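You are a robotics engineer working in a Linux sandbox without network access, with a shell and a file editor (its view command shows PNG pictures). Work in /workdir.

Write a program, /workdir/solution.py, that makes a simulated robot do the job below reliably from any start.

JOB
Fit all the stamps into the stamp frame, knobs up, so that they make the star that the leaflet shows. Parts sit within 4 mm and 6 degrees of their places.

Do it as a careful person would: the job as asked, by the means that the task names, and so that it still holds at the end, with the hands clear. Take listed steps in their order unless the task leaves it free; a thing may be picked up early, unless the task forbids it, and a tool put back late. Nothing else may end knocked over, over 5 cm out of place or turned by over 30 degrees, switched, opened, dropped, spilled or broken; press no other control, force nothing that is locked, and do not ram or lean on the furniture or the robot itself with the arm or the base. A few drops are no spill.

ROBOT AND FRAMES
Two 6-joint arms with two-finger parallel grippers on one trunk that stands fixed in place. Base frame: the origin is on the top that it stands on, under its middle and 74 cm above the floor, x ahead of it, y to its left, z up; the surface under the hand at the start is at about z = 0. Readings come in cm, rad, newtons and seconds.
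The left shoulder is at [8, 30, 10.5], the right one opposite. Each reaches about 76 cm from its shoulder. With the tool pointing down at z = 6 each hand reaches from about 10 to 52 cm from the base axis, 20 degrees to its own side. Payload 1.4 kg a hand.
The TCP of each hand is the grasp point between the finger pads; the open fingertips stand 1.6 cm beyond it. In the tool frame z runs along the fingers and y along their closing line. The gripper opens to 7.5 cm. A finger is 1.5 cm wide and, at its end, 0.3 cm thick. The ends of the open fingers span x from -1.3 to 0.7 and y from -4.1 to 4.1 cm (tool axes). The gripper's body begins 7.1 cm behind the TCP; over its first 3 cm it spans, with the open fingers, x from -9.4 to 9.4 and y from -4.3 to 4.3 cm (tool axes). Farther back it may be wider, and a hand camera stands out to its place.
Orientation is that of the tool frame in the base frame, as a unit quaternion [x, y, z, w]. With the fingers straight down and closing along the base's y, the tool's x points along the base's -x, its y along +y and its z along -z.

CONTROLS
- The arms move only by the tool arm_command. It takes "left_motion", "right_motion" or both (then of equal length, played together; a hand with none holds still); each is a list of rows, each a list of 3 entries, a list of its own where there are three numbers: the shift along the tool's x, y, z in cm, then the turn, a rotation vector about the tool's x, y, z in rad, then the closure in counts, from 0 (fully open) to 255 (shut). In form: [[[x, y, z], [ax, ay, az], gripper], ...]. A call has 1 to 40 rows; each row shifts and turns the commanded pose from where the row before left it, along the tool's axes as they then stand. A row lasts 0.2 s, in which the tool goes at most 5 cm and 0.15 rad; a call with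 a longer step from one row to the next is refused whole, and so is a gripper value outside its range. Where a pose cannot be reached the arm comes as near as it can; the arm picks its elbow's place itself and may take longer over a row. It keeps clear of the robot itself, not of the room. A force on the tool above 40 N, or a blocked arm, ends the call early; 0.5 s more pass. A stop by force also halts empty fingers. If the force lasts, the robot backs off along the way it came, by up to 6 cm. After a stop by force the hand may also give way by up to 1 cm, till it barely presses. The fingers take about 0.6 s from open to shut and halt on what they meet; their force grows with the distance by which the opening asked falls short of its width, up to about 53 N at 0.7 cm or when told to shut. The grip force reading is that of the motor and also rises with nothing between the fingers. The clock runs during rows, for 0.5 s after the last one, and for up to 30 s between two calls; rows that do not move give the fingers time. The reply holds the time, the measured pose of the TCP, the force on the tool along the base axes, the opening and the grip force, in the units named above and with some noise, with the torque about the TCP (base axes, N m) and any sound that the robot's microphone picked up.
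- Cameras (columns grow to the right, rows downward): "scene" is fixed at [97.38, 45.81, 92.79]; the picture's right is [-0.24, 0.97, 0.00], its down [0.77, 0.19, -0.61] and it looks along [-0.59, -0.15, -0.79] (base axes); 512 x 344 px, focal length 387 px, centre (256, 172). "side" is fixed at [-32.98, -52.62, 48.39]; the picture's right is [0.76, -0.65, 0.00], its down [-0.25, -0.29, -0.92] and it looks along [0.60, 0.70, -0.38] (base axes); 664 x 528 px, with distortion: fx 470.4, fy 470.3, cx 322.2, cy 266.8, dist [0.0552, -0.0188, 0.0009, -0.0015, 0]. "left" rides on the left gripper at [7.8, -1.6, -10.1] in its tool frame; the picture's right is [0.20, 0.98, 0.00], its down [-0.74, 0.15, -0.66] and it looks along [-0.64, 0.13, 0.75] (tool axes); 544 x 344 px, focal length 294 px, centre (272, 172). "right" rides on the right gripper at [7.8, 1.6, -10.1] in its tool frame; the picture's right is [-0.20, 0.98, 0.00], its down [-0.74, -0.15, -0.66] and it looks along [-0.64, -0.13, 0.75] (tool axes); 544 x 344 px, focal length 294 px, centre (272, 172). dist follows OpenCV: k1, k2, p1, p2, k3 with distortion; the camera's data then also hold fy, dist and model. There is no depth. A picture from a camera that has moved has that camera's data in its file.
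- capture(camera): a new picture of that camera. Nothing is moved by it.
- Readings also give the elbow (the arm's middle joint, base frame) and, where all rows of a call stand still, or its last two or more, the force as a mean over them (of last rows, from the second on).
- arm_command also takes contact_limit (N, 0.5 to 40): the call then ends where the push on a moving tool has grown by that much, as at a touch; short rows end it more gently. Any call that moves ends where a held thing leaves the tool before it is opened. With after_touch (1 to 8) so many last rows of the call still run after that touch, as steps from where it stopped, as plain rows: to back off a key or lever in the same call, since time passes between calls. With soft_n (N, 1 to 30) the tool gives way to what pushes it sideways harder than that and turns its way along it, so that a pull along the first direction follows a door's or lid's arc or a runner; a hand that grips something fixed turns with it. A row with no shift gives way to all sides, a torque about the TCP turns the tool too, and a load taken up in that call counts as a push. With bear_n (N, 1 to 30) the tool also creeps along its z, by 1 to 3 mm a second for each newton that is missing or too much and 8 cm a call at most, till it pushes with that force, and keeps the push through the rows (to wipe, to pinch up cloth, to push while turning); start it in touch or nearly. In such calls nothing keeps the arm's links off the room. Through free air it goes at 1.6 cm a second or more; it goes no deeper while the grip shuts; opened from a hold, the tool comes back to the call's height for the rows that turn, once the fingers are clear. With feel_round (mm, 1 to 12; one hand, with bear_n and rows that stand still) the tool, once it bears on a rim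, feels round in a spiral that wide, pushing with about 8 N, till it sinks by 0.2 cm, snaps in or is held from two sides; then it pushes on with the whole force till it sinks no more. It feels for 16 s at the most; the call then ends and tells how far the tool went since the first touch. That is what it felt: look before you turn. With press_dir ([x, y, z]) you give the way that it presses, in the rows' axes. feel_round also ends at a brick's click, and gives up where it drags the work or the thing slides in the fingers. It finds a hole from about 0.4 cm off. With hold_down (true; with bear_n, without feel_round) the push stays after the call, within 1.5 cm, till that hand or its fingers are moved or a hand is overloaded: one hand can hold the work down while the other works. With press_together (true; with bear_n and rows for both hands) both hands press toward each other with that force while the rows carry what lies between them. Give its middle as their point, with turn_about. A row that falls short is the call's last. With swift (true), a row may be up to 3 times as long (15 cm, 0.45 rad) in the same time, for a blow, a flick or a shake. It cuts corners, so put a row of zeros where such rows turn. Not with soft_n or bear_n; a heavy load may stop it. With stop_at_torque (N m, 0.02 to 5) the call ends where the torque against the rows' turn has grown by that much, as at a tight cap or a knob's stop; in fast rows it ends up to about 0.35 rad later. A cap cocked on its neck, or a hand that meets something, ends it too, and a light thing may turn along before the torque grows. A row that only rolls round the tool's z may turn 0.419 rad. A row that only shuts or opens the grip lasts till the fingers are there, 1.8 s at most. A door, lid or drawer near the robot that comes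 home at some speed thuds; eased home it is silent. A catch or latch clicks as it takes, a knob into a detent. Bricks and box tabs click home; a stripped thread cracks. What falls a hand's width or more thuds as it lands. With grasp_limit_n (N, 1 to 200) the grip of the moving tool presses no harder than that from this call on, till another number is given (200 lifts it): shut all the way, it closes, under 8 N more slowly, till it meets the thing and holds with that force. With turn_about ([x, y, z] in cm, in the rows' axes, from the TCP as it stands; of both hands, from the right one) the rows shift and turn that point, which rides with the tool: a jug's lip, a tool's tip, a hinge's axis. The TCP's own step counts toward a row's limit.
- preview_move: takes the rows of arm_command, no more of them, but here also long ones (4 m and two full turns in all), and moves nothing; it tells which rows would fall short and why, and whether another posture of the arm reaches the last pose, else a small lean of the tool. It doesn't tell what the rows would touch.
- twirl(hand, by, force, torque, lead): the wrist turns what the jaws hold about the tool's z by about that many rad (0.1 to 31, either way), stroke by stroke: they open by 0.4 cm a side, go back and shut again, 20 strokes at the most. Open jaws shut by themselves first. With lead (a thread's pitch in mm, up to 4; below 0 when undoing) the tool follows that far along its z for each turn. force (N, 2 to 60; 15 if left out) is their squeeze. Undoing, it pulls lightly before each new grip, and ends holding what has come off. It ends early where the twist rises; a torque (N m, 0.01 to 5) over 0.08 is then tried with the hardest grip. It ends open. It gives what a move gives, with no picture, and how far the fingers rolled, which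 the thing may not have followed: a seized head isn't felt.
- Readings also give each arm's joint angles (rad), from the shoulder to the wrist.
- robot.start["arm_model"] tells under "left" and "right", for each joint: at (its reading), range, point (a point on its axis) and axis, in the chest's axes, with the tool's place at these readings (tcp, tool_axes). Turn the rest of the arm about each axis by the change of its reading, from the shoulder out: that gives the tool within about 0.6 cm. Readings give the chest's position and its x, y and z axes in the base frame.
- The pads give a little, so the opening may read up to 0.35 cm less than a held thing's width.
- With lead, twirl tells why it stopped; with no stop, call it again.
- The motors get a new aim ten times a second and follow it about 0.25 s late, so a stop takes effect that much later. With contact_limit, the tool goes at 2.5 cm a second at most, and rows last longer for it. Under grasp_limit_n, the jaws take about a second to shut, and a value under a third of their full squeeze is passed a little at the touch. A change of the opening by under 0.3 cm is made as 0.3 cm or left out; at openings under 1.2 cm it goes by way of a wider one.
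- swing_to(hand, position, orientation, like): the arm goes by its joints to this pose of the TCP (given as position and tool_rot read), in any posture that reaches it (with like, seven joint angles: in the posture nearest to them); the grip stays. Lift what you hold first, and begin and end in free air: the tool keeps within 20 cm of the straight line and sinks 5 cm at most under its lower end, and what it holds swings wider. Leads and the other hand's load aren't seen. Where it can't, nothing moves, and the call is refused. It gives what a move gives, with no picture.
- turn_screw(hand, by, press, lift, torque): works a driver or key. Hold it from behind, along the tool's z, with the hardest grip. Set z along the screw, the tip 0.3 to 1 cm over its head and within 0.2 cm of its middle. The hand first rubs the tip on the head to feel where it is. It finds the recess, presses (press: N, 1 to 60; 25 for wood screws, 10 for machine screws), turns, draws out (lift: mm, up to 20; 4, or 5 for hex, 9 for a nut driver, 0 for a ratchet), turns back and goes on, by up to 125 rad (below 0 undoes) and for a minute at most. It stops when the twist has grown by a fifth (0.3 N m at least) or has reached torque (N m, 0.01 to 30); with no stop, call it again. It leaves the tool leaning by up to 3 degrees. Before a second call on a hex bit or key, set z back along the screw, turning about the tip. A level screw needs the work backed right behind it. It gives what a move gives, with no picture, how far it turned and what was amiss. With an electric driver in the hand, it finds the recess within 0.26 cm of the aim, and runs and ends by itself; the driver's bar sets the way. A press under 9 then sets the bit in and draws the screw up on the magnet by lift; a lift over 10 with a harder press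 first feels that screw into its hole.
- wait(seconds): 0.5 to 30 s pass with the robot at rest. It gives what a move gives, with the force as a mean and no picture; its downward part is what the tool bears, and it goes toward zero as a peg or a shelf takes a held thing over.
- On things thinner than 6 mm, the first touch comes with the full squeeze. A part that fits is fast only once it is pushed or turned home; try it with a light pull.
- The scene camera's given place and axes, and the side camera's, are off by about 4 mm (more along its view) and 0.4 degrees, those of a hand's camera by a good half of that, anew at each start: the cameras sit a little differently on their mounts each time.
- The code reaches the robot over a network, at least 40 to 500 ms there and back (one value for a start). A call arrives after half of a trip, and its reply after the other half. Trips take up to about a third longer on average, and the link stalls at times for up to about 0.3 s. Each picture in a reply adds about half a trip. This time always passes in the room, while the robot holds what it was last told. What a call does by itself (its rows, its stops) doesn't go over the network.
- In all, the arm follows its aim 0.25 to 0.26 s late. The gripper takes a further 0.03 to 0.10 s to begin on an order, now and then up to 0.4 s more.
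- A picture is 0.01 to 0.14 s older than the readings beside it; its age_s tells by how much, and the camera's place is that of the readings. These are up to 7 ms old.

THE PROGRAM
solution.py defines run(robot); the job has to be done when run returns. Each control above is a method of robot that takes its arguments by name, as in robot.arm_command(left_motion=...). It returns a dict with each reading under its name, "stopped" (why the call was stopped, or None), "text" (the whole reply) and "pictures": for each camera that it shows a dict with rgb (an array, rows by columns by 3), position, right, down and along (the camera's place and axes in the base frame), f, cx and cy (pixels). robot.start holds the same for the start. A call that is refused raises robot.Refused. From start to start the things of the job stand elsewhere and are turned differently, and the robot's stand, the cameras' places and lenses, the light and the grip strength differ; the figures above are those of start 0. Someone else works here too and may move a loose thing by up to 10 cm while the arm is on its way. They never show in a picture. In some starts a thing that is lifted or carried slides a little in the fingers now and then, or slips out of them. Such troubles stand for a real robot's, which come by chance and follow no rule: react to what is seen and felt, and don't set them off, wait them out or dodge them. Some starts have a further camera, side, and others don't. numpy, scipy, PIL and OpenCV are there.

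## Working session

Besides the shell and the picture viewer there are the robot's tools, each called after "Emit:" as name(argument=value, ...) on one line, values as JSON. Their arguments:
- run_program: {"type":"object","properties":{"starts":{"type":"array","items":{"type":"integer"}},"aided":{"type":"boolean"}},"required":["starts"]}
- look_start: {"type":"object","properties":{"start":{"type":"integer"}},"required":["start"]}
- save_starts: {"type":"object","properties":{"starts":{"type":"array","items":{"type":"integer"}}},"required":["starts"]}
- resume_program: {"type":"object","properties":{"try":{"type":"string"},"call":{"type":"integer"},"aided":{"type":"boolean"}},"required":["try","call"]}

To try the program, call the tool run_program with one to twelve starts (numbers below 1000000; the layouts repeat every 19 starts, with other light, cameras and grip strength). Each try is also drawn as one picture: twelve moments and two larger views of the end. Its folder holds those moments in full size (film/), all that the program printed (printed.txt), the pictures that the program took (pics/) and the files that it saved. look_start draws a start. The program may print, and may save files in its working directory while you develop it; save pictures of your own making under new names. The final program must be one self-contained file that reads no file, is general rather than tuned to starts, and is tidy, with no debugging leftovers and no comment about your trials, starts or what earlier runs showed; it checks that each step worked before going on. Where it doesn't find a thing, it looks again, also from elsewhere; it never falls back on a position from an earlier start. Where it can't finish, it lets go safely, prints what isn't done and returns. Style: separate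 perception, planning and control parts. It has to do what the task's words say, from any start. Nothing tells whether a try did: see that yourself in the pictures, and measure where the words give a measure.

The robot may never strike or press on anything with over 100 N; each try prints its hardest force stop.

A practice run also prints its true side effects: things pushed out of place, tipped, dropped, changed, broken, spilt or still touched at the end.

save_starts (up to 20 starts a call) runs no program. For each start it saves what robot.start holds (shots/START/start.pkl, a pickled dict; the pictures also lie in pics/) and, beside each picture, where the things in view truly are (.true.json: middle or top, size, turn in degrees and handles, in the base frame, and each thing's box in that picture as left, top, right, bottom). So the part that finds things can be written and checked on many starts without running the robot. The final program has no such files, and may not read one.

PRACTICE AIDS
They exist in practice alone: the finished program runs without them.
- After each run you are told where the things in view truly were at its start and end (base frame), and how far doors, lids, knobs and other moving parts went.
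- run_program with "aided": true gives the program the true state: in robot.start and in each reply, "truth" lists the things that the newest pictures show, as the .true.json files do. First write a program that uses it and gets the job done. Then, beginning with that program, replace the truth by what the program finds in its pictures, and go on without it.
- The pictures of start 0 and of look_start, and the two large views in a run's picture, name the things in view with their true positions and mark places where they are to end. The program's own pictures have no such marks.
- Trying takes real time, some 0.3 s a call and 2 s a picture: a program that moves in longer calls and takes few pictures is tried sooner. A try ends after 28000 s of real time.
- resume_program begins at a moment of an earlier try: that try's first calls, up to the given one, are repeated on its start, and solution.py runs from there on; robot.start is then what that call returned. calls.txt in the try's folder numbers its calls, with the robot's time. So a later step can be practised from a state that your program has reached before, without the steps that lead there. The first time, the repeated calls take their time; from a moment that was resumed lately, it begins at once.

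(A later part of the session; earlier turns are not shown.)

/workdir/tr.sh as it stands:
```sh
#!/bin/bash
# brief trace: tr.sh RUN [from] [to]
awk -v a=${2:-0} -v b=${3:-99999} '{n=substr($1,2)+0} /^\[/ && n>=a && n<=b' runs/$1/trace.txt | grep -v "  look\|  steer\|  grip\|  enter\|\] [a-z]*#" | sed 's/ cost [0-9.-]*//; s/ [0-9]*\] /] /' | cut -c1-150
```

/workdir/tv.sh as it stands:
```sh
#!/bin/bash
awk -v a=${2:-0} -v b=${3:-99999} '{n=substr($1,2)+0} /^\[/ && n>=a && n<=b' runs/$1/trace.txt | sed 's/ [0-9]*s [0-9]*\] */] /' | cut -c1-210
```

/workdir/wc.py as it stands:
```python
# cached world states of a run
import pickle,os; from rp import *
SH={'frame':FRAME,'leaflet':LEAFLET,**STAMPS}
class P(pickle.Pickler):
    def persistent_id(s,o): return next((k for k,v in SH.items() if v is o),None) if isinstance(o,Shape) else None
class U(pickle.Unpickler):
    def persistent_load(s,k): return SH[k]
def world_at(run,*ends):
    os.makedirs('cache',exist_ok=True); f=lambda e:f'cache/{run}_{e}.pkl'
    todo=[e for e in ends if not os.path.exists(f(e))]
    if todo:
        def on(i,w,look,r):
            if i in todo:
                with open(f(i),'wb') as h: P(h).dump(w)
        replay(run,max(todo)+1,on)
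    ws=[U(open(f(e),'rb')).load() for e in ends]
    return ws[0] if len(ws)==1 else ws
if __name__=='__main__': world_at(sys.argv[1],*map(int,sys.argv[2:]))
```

Emit:
run_program(starts=[28,29,30,31,32,33,34,35,37,20])

```text
start 28: the program ran to its end; ended at 1126 s after 696 calls; force stops 0; side effects: none; picture: runs/012_start28/film.png
truly, at the start (base frame, cm): stamp frame middle [27.5, 20.2, 1.3], turned -87.0 degrees; small square stamp middle [8.8, 7.3, 2.0], turned 68.0 degrees; small square stamp middle [30.0, 42.0, 2.0], turned -178.0 degrees; small square stamp middle [55.3, -29.5, 2.0], turned 164.0 degrees; small square stamp middle [43.6, 49.7, 2.0], turned 164.0 degrees; large triangle stamp middle [35.4, -11.8, 2.0], turned 179.0 degrees; large triangle stamp middle [42.6, 39.7, 2.0], turned 147.0 degrees; large triangle stamp middle [38.3, 1.3, 2.0], turned -13.0 degrees; large triangle stamp middle [16.2, 57.5, 2.0], turned -154.0 degrees; small triangle stamp middle [10.5, -1.9, 2.0], turned -38.0 degrees; small triangle stamp middle [47.2, 70.7, 2.0], turned 76.0 degrees; small triangle stamp middle [24.6, -5.7, 2.0], turned -106.0 degrees; small triangle stamp middle [58.1, 59.9, 2.0], turned -109.0 degrees; small triangle stamp middle [18.4, 3.4, 2.0], turned -96.0 degrees; small triangle stamp middle [50.9, -11.0, 2.0], turned -118.0 degrees; small triangle stamp middle [50.2, 58.7, 2.0], turned -69.0 degrees
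truly, at the end (base frame, cm): stamp frame middle [27.5, 20.2, 1.3], turned -87.0 degrees; small square stamp middle [34.8, 28.3, 3.6], turned 93.0 degrees; small square stamp middle [20.2, 12.2, 3.6], turned 93.0 degrees; small square stamp middle [19.4, 27.5, 3.6], turned 3.0 degrees; small square stamp middle [35.5, 13.0, 3.6], turned 93.0 degrees; large triangle stamp middle [19.8, 19.8, 3.6], turned -87.0 degrees; large triangle stamp middle [27.1, 27.9, 3.6], turned -177.0 degrees; large triangle stamp middle [27.9, 12.5, 3.6], turned 3.0 degrees; large triangle stamp middle [35.2, 20.6, 3.6], turned 93.0 degrees; small triangle stamp middle [29.7, 28.1, 3.6], turned 93.0 degrees; small triangle stamp middle [35.3, 18.1, 3.6], turned 3.0 degrees; small triangle stamp middle [25.3, 12.3, 3.6], turned -88.0 degrees; small triangle stamp middle [19.7, 22.3, 3.6], turned -177.0 degrees; small triangle stamp middle [24.6, 27.8, 3.6], turned 4.0 degrees; small triangle stamp middle [20.0, 17.1, 3.6], turned 93.0 degrees; small triangle stamp middle [35.1, 23.4, 3.6], turned -87.0 degrees
Setback: the stamp lies differently than planned
All stamps sit in their places.

start 29: the program ran to its end; ended at 1025 s after 672 calls; force stops 0; side effects: none; picture: runs/012_start29/film.png
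truly, at the start (base frame, cm): stamp frame middle [31.3, -19.6, 1.3], turned -90.0 degrees; small square stamp middle [20.0, -67.4, 2.0], turned 26.0 degrees; small square stamp middle [46.4, 31.3, 2.0], turned -173.0 degrees; small square stamp middle [38.9, -70.3, 2.0], turned 83.0 degrees; small square stamp middle [48.2, 16.2, 2.0], turned -77.0 degrees; large triangle stamp middle [37.7, -53.4, 2.0], turned -65.0 degrees; large triangle stamp middle [11.1, 5.9, 2.0], turned 50.0 degrees; large triangle stamp middle [39.2, -40.6, 2.0], turned 52.0 degrees; large triangle stamp middle [36.7, -0.5, 2.0], turned -92.0 degrees; small triangle stamp middle [28.6, -46.5, 2.0], turned -172.0 degrees; small triangle stamp middle [27.6, 15.7, 2.0], turned 41.0 degrees; small triangle stamp middle [17.0, -37.6, 2.0], turned -147.0 degrees; small triangle stamp middle [38.7, 11.7, 2.0], turned -130.0 degrees; small triangle stamp middle [52.1, -47.0, 2.0], turned -60.0 degrees; small triangle stamp middle [11.4, -51.9, 2.0], turned -179.0 degrees; small triangle stamp middle [44.3, 2.7, 2.0], turned 57.0 degrees
truly, at the end (base frame, cm): stamp frame middle [31.3, -19.6, 1.3], turned -90.0 degrees; small square stamp middle [23.7, -11.9, 3.6], turned 90.0 degrees; small square stamp middle [39.0, -11.9, 3.6], turned 90.0 degrees; small square stamp middle [23.7, -27.2, 3.6], turned 90.0 degrees; small square stamp middle [39.0, -27.3, 3.6], turned -180.0 degrees; large triangle stamp middle [31.4, -27.3, 3.6], turned 0.0 degrees; large triangle stamp middle [31.3, -11.9, 3.6], turned 180.0 degrees; large triangle stamp middle [39.0, -19.4, 3.6], turned 90.0 degrees; large triangle stamp middle [23.6, -19.7, 3.6], turned -90.0 degrees; small triangle stamp middle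 [28.7, -27.3, 3.6], turned -90.0 degrees; small triangle stamp middle [39.1, -22.2, 3.6], turned -2.0 degrees; small triangle stamp middle [23.5, -16.9, 3.6], turned 179.0 degrees; small triangle stamp middle [33.9, -11.8, 3.6], turned 89.0 degrees; small triangle stamp middle [28.7, -11.9, 3.6], turned 0.0 degrees; small triangle stamp middle [39.0, -16.9, 3.6], turned -90.0 degrees; small triangle stamp middle [23.7, -22.1, 3.6], turned 90.0 degrees
All stamps sit in their places.

start 30: the program ran to its end; ended at 326 s after 265 calls; force stops 0; side effects: none; picture: runs/012_start30/film.png
truly, at the start (base frame, cm): stamp frame middle [35.6, -20.3, 1.3], turned -89.0 degrees; small square stamp middle [32.1, -38.7, 2.0], turned -131.0 degrees; small square stamp middle [63.3, 6.9, 2.0], turned 157.0 degrees; small square stamp middle [29.2, -65.8, 2.0], turned 9.0 degrees; small square stamp middle [51.1, 17.1, 2.0], turned -45.0 degrees; large triangle stamp middle [7.7, -62.4, 2.0], turned -129.0 degrees; large triangle stamp middle [43.9, 3.7, 2.0], turned -65.0 degrees; large triangle stamp middle [43.6, -40.4, 2.0], turned 88.0 degrees; large triangle stamp middle [20.5, 17.8, 2.0], turned 123.0 degrees; small triangle stamp middle [19.5, -47.0, 2.0], turned 174.0 degrees; small triangle stamp middle [14.1, 5.7, 2.0], turned -61.0 degrees; small triangle stamp middle [27.8, -55.6, 2.0], turned -55.0 degrees; small triangle stamp middle [31.0, 32.7, 2.0], turned 73.0 degrees; small triangle stamp middle [41.5, -55.1, 2.0], turned -97.0 degrees; small triangle stamp middle [49.4, -54.2, 2.0], turned -155.0 degrees; small triangle stamp middle [30.0, 23.0, 2.0], turned 74.0 degrees
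truly, at the end (base frame, cm): stamp frame middle [35.6, -20.3, 1.3], turned -88.0 degrees; small square stamp middle [27.8, -12.9, 3.6], turned -88.0 degrees; small square stamp middle [43.1, -12.5, 3.6], turned 92.0 degrees; small square stamp middle [28.1, -28.2, 3.6], turned 92.0 degrees; small square stamp middle [43.5, -27.8, 3.6], turned -178.0 degrees; large triangle stamp middle [35.9, -28.0, 3.6], turned 1.0 degrees; large triangle stamp middle [28.1, -20.5, 3.6], turned -88.0 degrees; large triangle stamp middle [43.3, -20.1, 3.6], turned 92.0 degrees; large triangle stamp middle [20.5, 17.8, 2.0], turned 123.0 degrees; small triangle stamp middle [19.5, -47.0, 2.0], turned 174.0 degrees; small triangle stamp middle [14.1, 5.7, 2.0], turned -61.0 degrees; small triangle stamp middle [27.8, -55.6, 2.0], turned -55.0 degrees; small triangle stamp middle [31.0, 32.7, 2.0], turned 73.0 degrees; small triangle stamp middle [41.5, -55.1, 2.0], turned -97.0 degrees; small triangle stamp middle [49.4, -54.2, 2.0], turned -155.0 degrees; small triangle stamp middle [30.0, 23.0, 2.0], turned 74.0 degrees
Setback: no stamp can be fetched
Setback: no stamp can be fetched
Setback: no stamp can be fetched
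Setback: no stamp can be fetched
Setback: no stamp can be fetched
Setback: no stamp can be fetched
Setback: no stamp can be fetched
Setback: no stamp can be fetched
Setback: no stamp can be fetched
Setback: no stamp can be fetched
Setback: no stamp can be fetched
Setback: no stamp can be fetched
Setback: no stamp can be fetched
Setback: no stamp can be fetched
Setback: no stamp can be fetched
Setback: no stamp can be fetched
Setback: no stamp can be fetched
Setback: no stamp can be fetched
Setback: no stamp can be fetched
Setback: no stamp can be fetched
Setback: no stamp can be fetched
Not in place: white, red, red, red, red, teal, teal, teal, teal, yellow

start 31: the program ran to its end; ended at 1033 s after 656 calls; force stops 0; side effects: none; picture: runs/012_start31/film.png
truly, at the start (base frame, cm): stamp frame middle [31.3, -9.6, 1.3], turned -90.0 degrees; small square stamp middle [36.0, -52.1, 2.0], turned 41.0 degrees; small square stamp middle [62.9, 31.2, 2.0], turned 166.0 degrees; small square stamp middle [10.0, -46.2, 2.0], turned -131.0 degrees; small square stamp middle [37.9, 22.2, 2.0], turned 64.0 degrees; large triangle stamp middle [49.5, -58.5, 2.0], turned -140.0 degrees; large triangle stamp middle [37.9, 10.4, 2.0], turned -103.0 degrees; large triangle stamp middle [36.9, -28.6, 2.0], turned -75.0 degrees; large triangle stamp middle [48.0, 41.3, 2.0], turned -27.0 degrees; small triangle stamp middle [23.7, -37.3, 2.0], turned 179.0 degrees; small triangle stamp middle [22.4, 37.1, 2.0], turned -114.0 degrees; small triangle stamp middle [47.6, -19.4, 2.0], turned -15.0 degrees; small triangle stamp middle [47.4, 22.6, 2.0], turned -120.0 degrees; small triangle stamp middle [14.4, -15.7, 2.0], turned 103.0 degrees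; small triangle stamp middle [49.6, -44.3, 2.0], turned -123.0 degrees; small triangle stamp middle [48.1, -0.6, 2.0], turned 96.0 degrees
truly, at the end (base frame, cm): stamp frame middle [31.3, -9.6, 1.3], turned -90.0 degrees; small square stamp middle [23.6, -17.3, 3.6], turned 90.0 degrees; small square stamp middle [39.0, -1.9, 3.6], turned 0.0 degrees; small square stamp middle [39.0, -17.3, 3.6], turned 0.0 degrees; small square stamp middle [23.6, -1.9, 3.6], turned 0.0 degrees; large triangle stamp middle [39.0, -9.5, 3.6], turned 90.0 degrees; large triangle stamp middle [31.3, -1.9, 3.6], turned -180.0 degrees; large triangle stamp middle [31.3, -17.3, 3.6], turned 0.0 degrees; large triangle stamp middle [23.6, -9.6, 3.6], turned -90.0 degrees; small triangle stamp middle [28.8, -17.3, 3.6], turned -90.0 degrees; small triangle stamp middle [23.6, -6.9, 3.6], turned 180.0 degrees; small triangle stamp middle [39.1, -12.3, 3.6], turned -1.0 degrees; small triangle stamp middle [33.7, -2.0, 3.6], turned 90.0 degrees; small triangle stamp middle [28.7, -1.9, 3.6], turned 1.0 degrees; small triangle stamp middle [39.0, -6.9, 3.6], turned -90.0 degrees; small triangle stamp middle [23.6, -12.2, 3.6], turned 90.0 degrees
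Setback: the arm fell short
All stamps sit in their places.

start 32: the program ran to its end; ended at 914 s after 692 calls; force stops 0; side effects: none; picture: runs/012_start32/film.png
truly, at the start (base frame, cm): stamp frame middle [32.2, -21.4, 1.3], turned -89.0 degrees; small square stamp middle [43.6, -44.4, 2.0], turned -141.0 degrees; small square stamp middle [66.5, 6.7, 2.0], turned 168.0 degrees; small square stamp middle [46.4, -57.4, 2.0], turned -91.0 degrees; small square stamp middle [7.3, -10.9, 2.0], turned 109.0 degrees; large triangle stamp middle [51.2, -68.1, 2.0], turned -108.0 degrees; large triangle stamp middle [48.6, -19.1, 2.0], turned 93.0 degrees; large triangle stamp middle [30.6, -61.9, 2.0], turned -156.0 degrees; large triangle stamp middle [28.8, 28.9, 2.0], turned -9.0 degrees; small triangle stamp middle [30.2, -49.1, 2.0], turned -167.0 degrees; small triangle stamp middle [50.1, 10.6, 2.0], turned -145.0 degrees; small triangle stamp middle [23.2, -39.8, 2.0], turned 174.0 degrees; small triangle stamp middle [4.5, 13.5, 2.0], turned 51.0 degrees; small triangle stamp middle [14.5, -71.0, 2.0], turned 156.0 degrees; small triangle stamp middle [12.5, -46.7, 2.0], turned 27.0 degrees; small triangle stamp middle [48.8, 20.6, 2.0], turned 84.0 degrees
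truly, at the end (base frame, cm): stamp frame middle [32.2, -21.4, 1.3], turned -89.0 degrees; small square stamp middle [24.3, -14.0, 3.6], turned -89.0 degrees; small square stamp middle [40.1, -28.9, 3.6], turned 92.0 degrees; small square stamp middle [39.7, -13.5, 3.6], turned 1.0 degrees; small square stamp middle [24.7, -29.3, 3.6], turned 91.0 degrees; large triangle stamp middle [32.5, -29.1, 3.6], turned 1.0 degrees; large triangle stamp middle [39.9, -21.3, 3.6], turned 91.0 degrees; large triangle stamp middle [24.5, -21.6, 3.6], turned -89.0 degrees; large triangle stamp middle [32.1, -13.7, 3.6], turned -179.0 degrees; small triangle stamp middle [29.9, -29.1, 3.6], turned -88.0 degrees; small triangle stamp middle [34.7, -13.6, 3.6], turned 91.0 degrees; small triangle stamp middle [24.5, -19.1, 3.6], turned -179.0 degrees; small triangle stamp middle [40.0, -23.9, 3.6], turned 1.0 degrees; small triangle stamp middle [39.9, -18.7, 3.6], turned -88.0 degrees; small triangle stamp middle [24.6, -24.2, 3.6], turned 92.0 degrees; small triangle stamp middle [29.5, -13.7, 3.6], turned 1.0 degrees
All stamps sit in their places.

start 33: the program ran to its end; ended at 1004 s after 629 calls; force stops 0; side effects: none; picture: runs/012_start33/film.png
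truly, at the start (base frame, cm): stamp frame middle [32.1, 20.3, 1.3], turned -96.0 degrees; small square stamp middle [25.7, -0.3, 2.0], turned -179.0 degrees; small square stamp middle [54.7, 47.9, 2.0], turned 73.0 degrees; small square stamp middle [48.7, -18.2, 2.0], turned 58.0 degrees; small square stamp middle [36.2, 59.8, 2.0], turned 165.0 degrees; large triangle stamp middle [13.5, 0.3, 2.0], turned -16.0 degrees; large triangle stamp middle [45.5, 46.9, 2.0], turned 95.0 degrees; large triangle stamp middle [44.1, -1.1, 2.0], turned 94.0 degrees; large triangle stamp middle [19.6, 65.5, 2.0], turned 58.0 degrees; small triangle stamp middle [7.5, -9.2, 2.0], turned 58.0 degrees; small triangle stamp middle [44.3, 56.6, 2.0], turned 14.0 degrees; small triangle stamp middle [36.3, -25.3, 2.0], turned -38.0 degrees; small triangle stamp middle [53.6, 55.5, 2.0], turned -180.0 degrees; small triangle stamp middle [17.4, -23.1, 2.0], turned 2.0 degrees; small triangle stamp middle [34.5, -5.6, 2.0], turned -159.0 degrees; small triangle stamp middle [40.1, 72.0, 2.0], turned 65.0 degrees
truly, at the end (base frame, cm): stamp frame middle [32.1, 20.3, 1.3], turned -96.0 degrees; small square stamp middle [23.7, 13.5, 3.6], turned 174.0 degrees; small square stamp middle [40.6, 27.2, 3.6], turned 84.0 degrees; small square stamp middle [25.3, 28.8, 3.6], turned 174.0 degrees; small square stamp middle [38.9, 11.9, 3.6], turned 84.0 degrees; large triangle stamp middle [31.3, 12.7, 3.6], turned -6.0 degrees; large triangle stamp middle [39.8, 19.6, 3.6], turned 84.0 degrees; large triangle stamp middle [33.0, 28.0, 3.6], turned 174.0 degrees; large triangle stamp middle [24.5, 21.1, 3.6], turned -96.0 degrees; small triangle stamp middle [35.6, 27.8, 3.6],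 turned 83.0 degrees; small triangle stamp middle [39.5, 16.9, 3.6], turned -7.0 degrees; small triangle stamp middle [28.8, 12.9, 3.6], turned -96.0 degrees; small triangle stamp middle [24.8, 23.6, 3.6], turned 174.0 degrees; small triangle stamp middle [24.1, 18.4, 3.6], turned 84.0 degrees; small triangle stamp middle [40.0, 22.1, 3.6], turned -96.0 degrees; small triangle stamp middle [30.4, 28.2, 3.6], turned -7.0 degrees
All stamps sit in their places.

start 34: the program ran to its end; ended at 1063 s after 1026 calls; force stops 0; side effects: none; picture: runs/012_start34/film.png
truly, at the start (base frame, cm): stamp frame middle [31.3, -19.6, 1.3], turned -90.0 degrees; small square stamp middle [47.7, -26.4, 2.0], turned -175.0 degrees; small square stamp middle [49.3, 15.4, 2.0], turned -144.0 degrees; small square stamp middle [53.4, -54.8, 2.0], turned 55.0 degrees; small square stamp middle [46.5, 24.0, 2.0], turned 143.0 degrees; large triangle stamp middle [34.0, -63.2, 2.0], turned -156.0 degrees; large triangle stamp middle [39.7, 3.5, 2.0], turned -83.0 degrees; large triangle stamp middle [45.7, -44.4, 2.0], turned 84.0 degrees; large triangle stamp middle [16.8, 14.7, 2.0], turned 74.0 degrees; small triangle stamp middle [15.6, -39.1, 2.0], turned -149.0 degrees; small triangle stamp middle [25.5, 25.5, 2.0], turned -4.0 degrees; small triangle stamp middle [35.5, -37.6, 2.0], turned -46.0 degrees; small triangle stamp middle [29.9, 17.2, 2.0], turned -173.0 degrees; small triangle stamp middle [44.4, -58.8, 2.0], turned -106.0 degrees; small triangle stamp middle [45.6, -69.0, 2.0], turned -179.0 degrees; small triangle stamp middle [47.7, -3.4, 2.0], turned -161.0 degrees
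truly, at the end (base frame, cm): stamp frame middle [31.3, -19.6, 1.3], turned -90.0 degrees; small square stamp middle [38.9, -27.3, 3.6], turned -179.0 degrees; small square stamp middle [23.6, -11.9, 3.6], turned 180.0 degrees; small square stamp middle [23.6, -27.3, 3.6], turned -180.0 degrees; small square stamp middle [39.0, -12.0, 3.6], turned 90.0 degrees; large triangle stamp middle [23.6, -19.6, 3.6], turned -90.0 degrees; large triangle stamp middle [31.4, -11.9, 3.6], turned 180.0 degrees; large triangle stamp middle [39.0, -19.5, 3.6], turned 90.0 degrees; large triangle stamp middle [31.2, -27.2, 3.6], turned 0.0 degrees; small triangle stamp middle [28.6, -27.3, 3.6], turned -90.0 degrees; small triangle stamp middle [34.0, -11.9, 3.6], turned 90.0 degrees; small triangle stamp middle [39.0, -22.2, 3.6], turned 0.0 degrees; small triangle stamp middle [23.6, -17.0, 3.6], turned 180.0 degrees; small triangle stamp middle [39.0, -17.0, 3.6], turned -90.0 degrees; small triangle stamp middle [28.7, -11.9, 3.6], turned 0.0 degrees; small triangle stamp middle [33.8, -27.3, 3.6], turned -180.0 degrees
Setback: stopped in row 5 (left hand): the held thing left the tool; the commanded pose is now the measured one
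Setback: the stamp does not sit in its place
Setback: the stamp does not sit in its place
Setback: the stamp does not go in
All stamps sit in their places.

start 35: the program ran to its end; ended at 912 s after 741 calls; force stops 0; side effects: none; picture: runs/012_start35/film.png
truly, at the start (base frame, cm): stamp frame middle [34.2, -16.7, 1.3], turned -88.0 degrees; small square stamp middle [41.7, -47.8, 2.0], turned 130.0 degrees; small square stamp middle [45.8, 15.5, 2.0], turned 89.0 degrees; small square stamp middle [39.4, -59.6, 2.0], turned 89.0 degrees; small square stamp middle [14.7, -1.9, 2.0], turned 111.0 degrees; large triangle stamp middle [28.4, -47.4, 2.0], turned 43.0 degrees; large triangle stamp middle [43.3, 3.7, 2.0], turned -169.0 degrees; large triangle stamp middle [11.0, -47.7, 2.0], turned -165.0 degrees; large triangle stamp middle [29.2, 22.3, 2.0], turned 43.0 degrees; small triangle stamp middle [20.9, -59.4, 2.0], turned -89.0 degrees; small triangle stamp middle [44.8, 29.2, 2.0], turned -59.0 degrees; small triangle stamp middle [18.0, -36.3, 2.0], turned 143.0 degrees; small triangle stamp middle [60.4, 6.3, 2.0], turned 161.0 degrees; small triangle stamp middle [51.1, -50.6, 2.0], turned 163.0 degrees; small triangle stamp middle [43.7, -72.3, 2.0], turned -16.0 degrees; small triangle stamp middle [55.1, 19.1, 2.0], turned -25.0 degrees
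truly, at the end (base frame, cm): stamp frame middle [34.2, -16.7, 1.3], turned -88.0 degrees; small square stamp middle [26.7, -24.7, 3.6], turned -178.0 degrees; small square stamp middle [42.1, -24.1, 3.6], turned 2.0 degrees; small square stamp middle [41.6, -8.8, 3.6], turned -178.0 degrees; small square stamp middle [26.3, -9.3, 3.6], turned 93.0 degrees; large triangle stamp middle [41.9, -16.5, 3.6], turned 92.0 degrees; large triangle stamp middle [34.1, -9.4, 3.6], turned -178.0 degrees; large triangle stamp middle [26.4, -17.0, 3.6], turned -88.0 degrees; large triangle stamp middle [34.4, -24.3, 3.6], turned 2.0 degrees; small triangle stamp middle [42.0, -19.1, 3.6], turned 2.0 degrees; small triangle stamp middle [36.6, -9.3, 3.6], turned 93.0 degrees; small triangle stamp middle [26.4, -14.4, 3.6], turned -178.0 degrees; small triangle stamp middle [31.9, -24.5, 3.6], turned -88.0 degrees; small triangle stamp middle [37.1, -24.4, 3.6], turned -178.0 degrees; small triangle stamp middle [41.8, -13.9, 3.6], turned -88.0 degrees; small triangle stamp middle [13.9, -1.6, 2.0], turned 26.0 degrees
Setback: stopped in row 8 (right hand): the held thing left the tool; the commanded pose is now the measured one
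Setback: no stamp can be fetched
Setback: no stamp can be fetched
Setback: no stamp can be fetched
Setback: no stamp can be fetched
Setback: no stamp can be fetched
Setback: no stamp can be fetched
Setback: no stamp can be fetched
Setback: no stamp can be fetched
Setback: no stamp can be fetched
Setback: no stamp can be fetched
Setback: no stamp can be fetched
Setback: no stamp can be fetched
Setback: no stamp can be fetched
Setback: no stamp can be fetched
Setback: no stamp can be fetched
Setback: no stamp can be fetched
Setback: no stamp can be fetched
Setback: no stamp can be fetched
Setback: no stamp can be fetched
Setback: no stamp can be fetched
Not in place: white, teal, yellow

start 37: the program ran to its end; ended at 810 s after 726 calls; force stops 0; side effects: none; picture: runs/012_start37/film.png
truly, at the start (base frame, cm): stamp frame middle [29.9, -18.6, 1.3], turned -89.0 degrees; small square stamp middle [15.3, -47.9, 2.0], turned -86.0 degrees; small square stamp middle [54.3, 24.5, 2.0], turned 155.0 degrees; small square stamp middle [44.7, -61.4, 2.0], turned -105.0 degrees; small square stamp middle [30.9, 29.5, 2.0], turned -89.0 degrees; large triangle stamp middle [9.6, -58.0, 2.0], turned 170.0 degrees; large triangle stamp middle [34.7, 4.0, 2.0], turned -114.0 degrees; large triangle stamp middle [43.8, -44.0, 2.0], turned -140.0 degrees; large triangle stamp middle [16.1, 18.0, 2.0], turned -137.0 degrees; small triangle stamp middle [12.1, -70.7, 2.0], turned -66.0 degrees; small triangle stamp middle [44.3, 31.7, 2.0], turned 154.0 degrees; small triangle stamp middle [12.9, -39.5, 2.0], turned 74.0 degrees; small triangle stamp middle [47.4, 11.3, 2.0], turned -157.0 degrees; small triangle stamp middle [47.1, -23.9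, 2.0], turned 19.0 degrees; small triangle stamp middle [57.5, -51.7, 2.0], turned -151.0 degrees; small triangle stamp middle [37.0, 16.5, 2.0], turned 136.0 degrees
truly, at the end (base frame, cm): stamp frame middle [30.0, -18.6, 1.3], turned -89.0 degrees; small square stamp middle [22.2, -11.1, 3.6], turned 2.0 degrees; small square stamp middle [37.5, -10.9, 3.6], turned 91.0 degrees; small square stamp middle [37.8, -26.1, 3.6], turned -89.0 degrees; small square stamp middle [22.5, -26.5, 3.6], turned -179.0 degrees; large triangle stamp middle [22.3, -18.9, 3.6], turned -89.0 degrees; large triangle stamp middle [37.7, -18.4, 3.6], turned 91.0 degrees; large triangle stamp middle [29.8, -11.0, 3.6], turned -179.0 degrees; large triangle stamp middle [30.1, -26.3, 3.6], turned 1.0 degrees; small triangle stamp middle [37.7, -21.1, 3.6], turned 2.0 degrees; small triangle stamp middle [32.5, -10.9, 3.6], turned 91.0 degrees; small triangle stamp middle [22.2, -16.3, 3.6], turned -179.0 degrees; small triangle stamp middle [27.6, -26.4, 3.6], turned -89.0 degrees; small triangle stamp middle [27.2, -11.0, 3.6], turned 0.0 degrees; small triangle stamp middle [37.6, -15.9, 3.6], turned -89.0 degrees; small triangle stamp middle [32.8, -26.3, 3.6], turned -179.0 degrees
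All stamps sit in their places.

start 20: the program ran to its end; ended at 807 s after 672 calls; force stops 0; side effects: none; picture: runs/012_start20/film.png
truly, at the start (base frame, cm): stamp frame middle [32.0, 30.3, 1.3], turned -83.0 degrees; small square stamp middle [14.1, 12.2, 2.0], turned -97.0 degrees; small square stamp middle [40.3, 84.4, 2.0], turned -49.0 degrees; small square stamp middle [9.9, -5.0, 2.0], turned 56.0 degrees; small square stamp middle [9.0, 51.1, 2.0], turned 138.0 degrees; large triangle stamp middle [32.4, -15.3, 2.0], turned 170.0 degrees; large triangle stamp middle [39.6, 51.2, 2.0], turned -94.0 degrees; large triangle stamp middle [46.8, 9.4, 2.0], turned 77.0 degrees; large triangle stamp middle [31.4, 67.7, 2.0], turned -1.0 degrees; small triangle stamp middle [33.2, 12.5, 2.0], turned 64.0 degrees; small triangle stamp middle [17.5, 77.8, 2.0], turned -176.0 degrees; small triangle stamp middle [37.5, -4.6, 2.0], turned -45.0 degrees; small triangle stamp middle [65.4, 63.3, 2.0], turned -26.0 degrees; small triangle stamp middle [56.9, 0.4, 2.0], turned -95.0 degrees; small triangle stamp middle [38.2, -23.6, 2.0], turned -118.0 degrees; small triangle stamp middle [17.9, 64.2, 2.0], turned 79.0 degrees
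truly, at the end (base frame, cm): stamp frame middle [32.0, 30.2, 1.3], turned -83.0 degrees; small square stamp middle [25.4, 21.7, 3.6], turned -83.0 degrees; small square stamp middle [38.7, 38.8, 3.6], turned -83.0 degrees; small square stamp middle [40.5, 23.5, 3.6], turned -83.0 degrees; small square stamp middle [23.5, 37.0, 3.6], turned 97.0 degrees; large triangle stamp middle [31.1, 37.9, 3.6], turned -173.0 degrees; large triangle stamp middle [24.4, 29.4, 3.6], turned -83.0 degrees; large triangle stamp middle [39.7, 31.1, 3.6], turned 97.0 degrees; large triangle stamp middle [33.0, 22.6, 3.6], turned 7.0 degrees; small triangle stamp middle [33.8, 38.2, 3.6], turned 97.0 degrees; small triangle stamp middle [24.0, 32.0, 3.6], turned -173.0 degrees; small triangle stamp middle [39.9, 28.5, 3.6], turned 8.0 degrees; small triangle stamp middle [30.4, 22.3, 3.6], turned -83.0 degrees; small triangle stamp middle [35.5, 22.9, 3.6], turned -174.0 degrees; small triangle stamp middle [24.6, 26.8, 3.6], turned 98.0 degrees; small triangle stamp middle [28.5, 37.6, 3.6], turned 8.0 degrees
All stamps sit in their places.
```

```bash
cd /workdir && export OMP_NUM_THREADS=1; ./tr.sh 012_start30 | uniq | tail -12; grep "\] [a-z]*#" runs/012_start30/trace.txt | grep "white\|frame\|leaf" | cut -c1-90;  echo; ./tr.sh 012_start35 | uniq -f2 | tail -22;  grep "\] [a-z]*#" runs/012_start35/trace.txt | grep "white\|frame\|leaf\|teal" | cut -c1-90; echo; ./tr.sh 012_start34 | grep -v "PICK\|PUT" | sed -n '8,60p'
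```

```text
[162 220s] PUT right blue#162(18.0,-0.4,6.91,20/0.6) tilt 10 -> [7.62 7.62]
[176 233s] PLACED blue off [-0.02 -0.06] -0.0 of 4
[176 233s] PICK right white#174(7.2,-61.8,0.00,-129/0.0) tilt 10 -> [-0.   -8.47]
[184 244s] PUT right white#174(7.1,-61.6,6.95,-129/0.3) tilt 10 -> [-0.   -8.47]
[204 263s] PLACED white off [0.02 0.07] 0.2 of 5
[204 263s] PICK right white#90(44.5,-40.1,0.00,88/0.0) tilt 10 -> [ 8.47 -0.  ]
[212 272s] PUT right white#90(44.4,-40.2,6.82,88/0.7) tilt 10 -> [ 8.47 -0.  ]
[234 291s] PLACED white off [-0.06  0.06] 0.0 of 6
[234 291s] PICK right white#138(43.2,3.7,0.01,-65/0.0) tilt 20 -> [-8.47  0.  ]
[242 299s] PUT right white#138(43.1,3.5,7.83,-64/0.4) tilt 20 -> [-8.47  0.  ]
[264 318s] PLACED white off [0.14 0.04] 0.2 of 7
[264 318s] SETBACK no stamp can be fetched
[265 326s 493] frame#84(35.7,-20.1,0.01,2/0.0)
[265 326s 493] leaflet#78(51.8,-20.0,0.00,-0/0.1)
[265 326s 493] white#90(44.2,-19.8,1.61,92/0.0)
[265 326s 493] white#120(54.7,-81.7,-0.00,-90/0.0)
[265 326s 493] white#138(27.3,-20.3,1.62,-88/0.0)
[265 326s 493] white#174(36.0,-28.6,1.61,2/0.0)

[476 535s] PICK right teal#144(52.6,-50.1,-0.00,-62/0.1) tilt 20 -> [ 3.39 -6.77]
[484 544s] PUT right teal#144(52.4,-50.3,8.03,-62/0.5) tilt 20 -> [ 3.39 -6.77]
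[500 559s] PLACED teal off [-0.02  0.03] 0.1 of 14
[500 559s] PICK left teal#114(54.3,18.7,0.00,110/0.0) tilt 20 -> [-3.39  6.77]
[510 574s] PUT left teal#114(54.2,18.7,8.01,110/0.3) tilt 20 -> [-3.39  6.77]
[526 589s] PLACED teal off [ 0.05 -0.01] -0.7 of 15
[526 589s] PICK right teal#132(43.2,-72.9,0.00,119/0.0) tilt 35 -> [ 26.   -55.03]
[536 605s] RELAY right teal#132(43.1,-72.8,8.07,119/0.3) tilt 35 -> [ 26.   -55.03]
[550 619s] PICK right teal#132(25.9,-55.1,0.00,120/0.0) tilt 10 -> [6.77 3.39]
[558 629s] PUT right teal#132(25.8,-55.0,7.10,120/0.4) tilt 10 -> [6.77 3.39]
[577 646s] PLACED teal off [-0.05 -0.05] -0.5 of 16
[577 646s] PICK right yellow#174(28.5,4.4,0.00,13/0.1) tilt 10 -> [0. 0.]
[585 656s] PUT right yellow#174(28.5,4.3,6.65,14/0.9) tilt 10 -> [0. 0.]
[586 659s] SETBACK stopped in row 8 (right hand): the held thing left the tool; the commanded pose is now the measured one
[681 828s] LACKING ['white']
[681 828s] PICK right yellow#174(33.4,-9.0,5.59,5/0.1) tilt 10 -> [ 34.   -41.06]
[693 845s] RELAY right yellow#174(33.2,-9.2,7.18,5/0.4) tilt 10 -> [ 34.   -41.06]
[703 857s] LACKING ['white']
[703 857s] SETBACK no stamp can be fetched
[721 884s] PICK right teal#114(31.2,-11.2,1.61,135/0.0) tilt 10 -> [14.   -3.05]
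[732 894s] RELAY right teal#114(31.2,-11.3,7.32,135/0.3) tilt 10 -> [14.   -3.04]
[740 903s] SETBACK no stamp can be fetched
[741 912s 1152] frame#126(34.6,-16.9,0.01,2/0.0)
[741 912s 1152] leaflet#120(52.1,-23.1,0.01,-4/0.3)
[741 912s 1152] teal#102(27.8,-20.6,1.60,-133/0.0)
[741 912s 1152] white#108(35.0,-6.6,0.96,-1/142.3)
[741 912s 1152] teal#114(13.9,-2.9,-0.00,161/0.0)
[741 912s 1152] teal#132(41.3,-13.3,1.61,47/0.1)
[741 912s 1152] teal#144(38.3,-23.7,1.61,-43/0.1)
[741 912s 1152] white#150(26.0,-17.2,1.59,-88/0.0)
[741 912s 1152] white#156(43.1,-16.6,1.61,92/0.1)
[741 912s 1152] white#168(34.9,-25.3,1.60,2/0.0)

[242 274s] PLACED white off [ 0.08 -0.03] -0.5 of 5
[284 312s] PLACED white off [-0.05 -0.  ] 0.0 of 6
[330 359s] PLACED white off [-0.02 -0.07] 0.3 of 7
[359 394s] ENTRY FAILED 0.15
[397 422s] PLACED white off [-0.12  0.24] -0.0 of 8
[429 454s] PLACED red off [-0.08  0.12] -0.2 of 9
[455 480s] PLACED red off [-0.13  0.08] -0.3 of 10
[484 513s] PLACED red off [-0.03 -0.03] -0.5 of 11
[493 529s] RELAY right teal#108(43.5,-58.4,6.67,28/0.7) tilt 28 -> [ 32.  -46.3]
[514 553s] RELAY left red#168(25.3,24.3,7.18,130/0.3) tilt 10 -> [14.   1.7]
[557 604s] PLACED red off [ 0.01 -0.1 ] 0.1 of 12
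[577 630s] PLACED teal off [ 0.19 -0.1 ] -0.1 of 13
[605 657s] PLACED teal off [-0.04 -0.04] 0.1 of 14
[629 681s] PLACED teal off [-0.08 -0.01] 0.2 of 15
[639 693s] RELAY right teal#114(45.8,-68.7,7.00,-45/0.7) tilt 35 -> [ 30.   -50.27]
[680 738s] PLACED teal off [-0.01 -0.09] -0.3 of 16
[680 738s] ADJUST right teal#138(24.7,-23.5,1.60,-136/0.0) tilt 10 -> [-6.77 -3.39]
[694 755s] PLACED teal off [0.05 0.12] 0.1 of 16
[735 793s] PLACED yellow off [-0.05  0.  ] -0.1 of 17
[794 850s] PLACED red off [-0.12 -0.  ] -0.1 of 17
[854 908s] SETBACK the stamp does not sit in its place
[903 951s] SETBACK the stamp does not sit in its place
[929 975s] ENTRY FAILED 0.17
[950 991s] ENTRY FAILED 0.17
[972 1007s] ENTRY FAILED 0.18
[976 1010s] SETBACK the stamp does not go in
[1017 1043s] PLACED red off [-0.1   0.03] 0.0 of 17
```

```bash
cd /workdir && export OMP_NUM_THREADS=1; (timeout 575 python wc.py 012_start30 264 & timeout 575 python wc.py 012_start35 700 740; wait); ls cache | grep 012
```

```text
012_start30_264.pkl
012_start35_700.pkl
012_start35_740.pkl
```

```bash
cd /workdir && ./tv.sh 012_start34 700 860 | cut -c1-200
```

```text
[700] grip 0 1.29
[702] look r [26.81  0.21 10.38] yeH97 |  yellow#162(26.7,0.1,6.80,72/1.2) [0.11 0.05 0.52]
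[702] PUT right yellow#162(26.7,0.1,6.80,72/1.2) tilt 10 cost 0.13 -> [0. 0.]
[704] look r [ 28.95 -19.68  10.81] fr85 yeH93 bl97 wh96 le96 wh57 |  yellow#162(28.7,-19.6,7.24,1/4.1) [0.11 0.05 0.52]
[709] look r [ 31.42 -20.02   7.14] fr88 te90 bl96 yeH93 re93 bl88 wh91 le84 wh73 re63 |  yellow#162(31.4,-20.0,3.56,-1/0.2) [0.12 0.05 0.51]
[714] look r [ 31.44 -20.05   7.02] fr88 te84 bl93 yeH93 re90 bl88 wh89 le85 wh78 re68 |  yellow#162(31.4,-20.0,3.45,-1/0.1) [0.12 0.05 0.51]
[714] steer 0.048 tol 0.062
[719] look r [ 31.46 -20.12   5.52] te91 bl86 yeH93 re93 bl87 wh91 le87 fr79 wh79 re70 |  yellow#162(31.4,-20.1,1.96,-1/0.0) [0.13 0.05 0.5 ]
[719] enter 0.11
[722] look r [ 31.36 -20.08   5.33] bl88 yeH94 bl87 wh83 wh92 le90 fr79 te95 re78 re68 te78 |  yellow#162(31.3,-20.0,1.77,-1/0.2) [0.13 0.06 0.49]
[727] look r [ 31.36 -20.08   5.24] te97 bl81 yeH93 bl84 wh89 wh94 le90 fr78 re78 re67 te71 |  yellow#162(31.3,-20.0,1.69,-0/0.4) [0.14 0.06 0.49]
[732] look r [ 31.42 -20.03   5.3 ] te95 bl85 yeH91 re82 bl81 wh83 wh96 le88 fr78 re69 te63 |  yellow#162(31.4,-20.0,1.75,-0/0.1) [0.15 0.06 0.48]
[732] steer 0.112 tol 0.07
[733] grip 2.6 2.58
[735] look r [ 29.07 -20.06  11.32] ye97 bl90 wh90 te96 bl91 le76 fr73 re61 wh79 te75 te62 wh72 re72 re62 te70 |   
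[735] PLACED yellow off [-0.05  0.  ] -0.1 of 17
[737] look r [ 30.39 -21.68  13.92] fr100 ye90 wh92 wh94 te90 bl84 le72 re61 te70 re65 te75 re68 bl79 |   
[739] look r [ 29.41 -19.18  14.02] fr95 ye96 wh86 bl83 te97 bl94 wh81 bl83 le83 te70 te65 wh73 re61 re69 |   
[741] look r [ 29.65 -20.66  13.99] fr100 wh85 ye95 te89 bl82 bl83 wh89 wh87 le92 te62 re63 re71 te67 re64 |   
[743] look r [ 31.74 -21.8   13.98] fr95 ye98 bl88 wh85 bl83 wh86 le79 re61 te65 te76 re71 re87 te79 |   
[743] PICK right red#150(38.0,-23.6,2.23,135/3.1) tilt 10 cost 0.25 -> [ 6.77 -3.39]
[745] look r [ 34.8  -24.84  11.14] fr96 bl83 wh94 te95 wh97 ye100 bl88 le83 re87 te66 re75 |   
[747] look r [ 37.56 -24.14   8.84] fr100 wh90 re83 bl83 te87 bl83 le80 te68 |   
[752] grip 0 1.22
[754] look r [ 37.49 -23.64  10.88] fr100 te84 bl82 ye100 le78 reH75 wh66 bl74 te73 |  red#150(37.8,-23.4,7.22,132/2.3) [-0.12  0.1   0.66]
[754] PUT right red#150(37.8,-23.4,7.22,132/2.3) tilt 11 cost 0.1 -> [ 6.77 -3.39]
[756] look r [ 35.29 -23.9   11.21] fr100 reH83 bl84 wh91 ye100 wh91 bl91 le82 te78 te68 re72 |  red#150(35.4,-23.8,7.29,134/4.9) [-0.28  0.07  0.92]
[761] look r [ 37.71 -23.46   7.34] fr100 wh83 reH86 bl84 te93 ye96 le81 te69 bl77 re78 |  red#150(38.2,-23.3,3.39,134/0.1) [-0.31  0.05  0.98]
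[766] look r [ 37.59 -23.62   7.38] fr100 reH82 bl83 te84 bl82 ye98 le84 wh75 te68 re65 |  red#150(38.1,-23.5,3.39,134/0.5) [-0.33  0.05  1.03]
[771] look r [ 37.69 -23.62   7.47] fr100 reH85 bl83 te87 bl86 ye100 le82 wh80 te70 re77 |  red#150(38.2,-23.5,3.46,134/0.1) [-0.35  0.04  1.06]
[771] steer 0.047 tol 0.064
[776] look r [ 37.68 -23.67   6.1 ] fr100 reH84 bl88 te89 bl86 le82 wh75 te71 wh57 re78 |  red#150(38.2,-23.5,2.07,134/0.2) [-0.35  0.05  1.07]
[776] enter 0.13
[781] look r [ 37.67 -23.67   5.79] fr95 reH85 bl90 te87 bl81 re81 le84 wh78 te71 |  red#150(38.2,-23.5,1.77,134/0.1) [-0.35  0.05  1.07]
[786] look r [ 37.66 -23.68   5.75] fr94 wh82 bl93 te90 bl81 le82 reH78 te71 re78 |  red#150(38.2,-23.5,1.73,134/0.1) [-0.35  0.05  1.07]
[791] look r [ 37.68 -23.69   5.85] fr100 wh88 reH92 bl93 te86 bl81 le84 te73 re79 |  red#150(38.2,-23.5,1.84,134/0.2) [-0.35  0.05  1.06]
[791] steer 0.139 tol 0.07
[792] grip 2.6 2.55
[794] look r [ 34.89 -24.02  11.29] fr98 bl87 wh92 te89 ye97 wh82 bl84 le83 re59 te65 re75 |   
[794] PLACED red off [-0.12 -0.  ] -0.1 of 17
[796] look r [ 30.64 -21.86  13.92] fr98 te82 ye92 wh88 wh90 te87 bl90 bl84 le73 re60 re80 te69 re68 |   
[798] look r [ 29.48 -19.31  13.9 ] fr96 ye98 wh83 bl81 te99 bl92 wh90 bl84 le83 te74 te73 wh73 re64 re67 |   
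[800] look r [ 29.65 -20.72  13.93] fr100 ye96 te84 bl82 bl91 wh88 wh93 le93 re76 te68 re78 te78 re70 |   
[802] look r [ 31.69 -21.84  13.97] fr95 ye100 te88 bl89 bl83 wh85 le78 re62 te68 re77 wh78 re65 te73 |   
[802] PICK right red#150(38.2,-23.4,1.78,135/5.1) tilt 10 cost 0.24 -> [ 6.77 -3.39]
[804] look r [ 34.43 -25.13  11.09] fr97 bl94 wh96 te88 wh98 ye99 bl89 le82 re76 te65 re67 |   
[806] look r [ 37.72 -24.4    8.54] fr97 bl85 wh83 te89 ye100 re71 te68 bl79 le77 |   
[811] grip 0 1.26
[813] look r [ 37.71 -23.83  10.64] fr100 wh83 bl81 te91 bl85 ye100 le78 reH72 te74 |  red#150(38.1,-23.5,7.13,134/4.3) [-0.14  0.07  0.51]
[813] PUT right red#150(38.1,-23.5,7.13,134/4.3) tilt 10 cost 0.11 -> [ 6.77 -3.39]
[815] look r [ 35.31 -23.89  11.09] fr100 bl85 wh94 te91 ye100 le84 reH72 te65 wh79 bl78 re69 |  red#150(35.3,-23.8,7.55,134/4.4) [-0.16  0.07  0.51]
[821] look r [ 38.05 -23.48   7.  ] fr97 wh81 bl80 te93 ye98 re90 le83 reH76 te72 bl76 |  red#150(38.3,-23.4,3.48,134/0.1) [-0.17  0.06  0.51]
[826] look r [ 38.02 -23.49   6.98] fr97 bl81 te92 bl81 ye100 re87 wh78 reH78 te72 le82 |  red#150(38.3,-23.4,3.46,133/0.1) [-0.19  0.05  0.52]
[831] look r [ 37.96 -23.51   7.06] fr97 bl83 te92 ye100 le81 wh75 reH78 te76 bl76 re80 |  red#150(38.2,-23.4,3.54,134/0.0) [-0.2   0.05  0.52]
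[831] steer 0.046 tol 0.063
[836] look r [ 37.93 -23.49   5.64] fr100 wh87 bl89 te90 ye100 re95 le84 reH73 te77 bl80 wh65 |  red#150(38.2,-23.4,2.12,134/0.1) [-0.2   0.05  0.52]
[836] enter 0.14
[841] look r [ 37.93 -23.54   5.32] fr100 wh91 reH83 bl85 te85 ye100 le88 te78 bl77 |  red#150(38.2,-23.5,1.80,134/0.2) [-0.22  0.05  0.52]
[846] look r [ 37.94 -23.6    5.31] fr100 wh91 bl86 te80 te81 ye100 le88 reH79 bl78 |  red#150(38.2,-23.5,1.79,134/0.2) [-0.22  0.04  0.52]
[851] look r [ 37.95 -23.62   5.32] fr100 wh92 reH80 bl88 ye100 le88 te77 te77 bl77 |  red#150(38.3,-23.5,1.80,134/0.2) [-0.22  0.04  0.52]
[851] steer 0.149 tol 0.07
[852] grip 2.6 2.55
[854] look r [ 35.22 -24.09  11.22] fr100 wh91 te83 ye99 wh83 bl89 le84 re72 bl80 te60 re76 |   
[854] SETBACK the stamp does not sit in its place
[854] PICK right red#150(38.0,-23.4,2.00,134/4.0) tilt 10 cost 1.27 -> [ 6.77 -3.39]
[856] look r [ 35.4  -26.27  11.2 ] fr100 wh89 te83 ye94 wh89 wh93 re95 le85 re62 bl70 re63 te66 bl60 |   
[858] look r [ 37.94 -24.22   8.41] fr100 wh87 re84 bl86 bl82 te94 ye90 wh90 re77 le76 |   
```

```bash
cd /workdir && cat ov.py logs.py; python ov.py 012_start34 739 741 743 854
```

```text
import sys,cv2,numpy as np
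run=sys.argv[1]; ims=[]
for n in sys.argv[2:]:
    im=cv2.imread(f'runs/{run}/ov/{int(n):04d}.jpg'); cv2.putText(im,n,(5,20),0,.7,(255,0,255),2); ims.append(im)
if len(ims)>4: ims=[cv2.resize(i,None,fx=.7,fy=.7,interpolation=cv2.INTER_AREA) for i in ims]
c=1 if len(ims)==1 else 2 if len(ims)<=4 else 3
while len(ims)%c: ims.append(ims[0]*0)
cv2.imwrite('v/a.png',np.vstack([np.hstack(ims[k:k+c]) for k in range(0,len(ims),c)]))
import pickle
def load(path):
    out=[]
    with open(path,'rb') as f:
        while True:
            try: out.append(pickle.load(f))
            except EOFError: break
    return out
```

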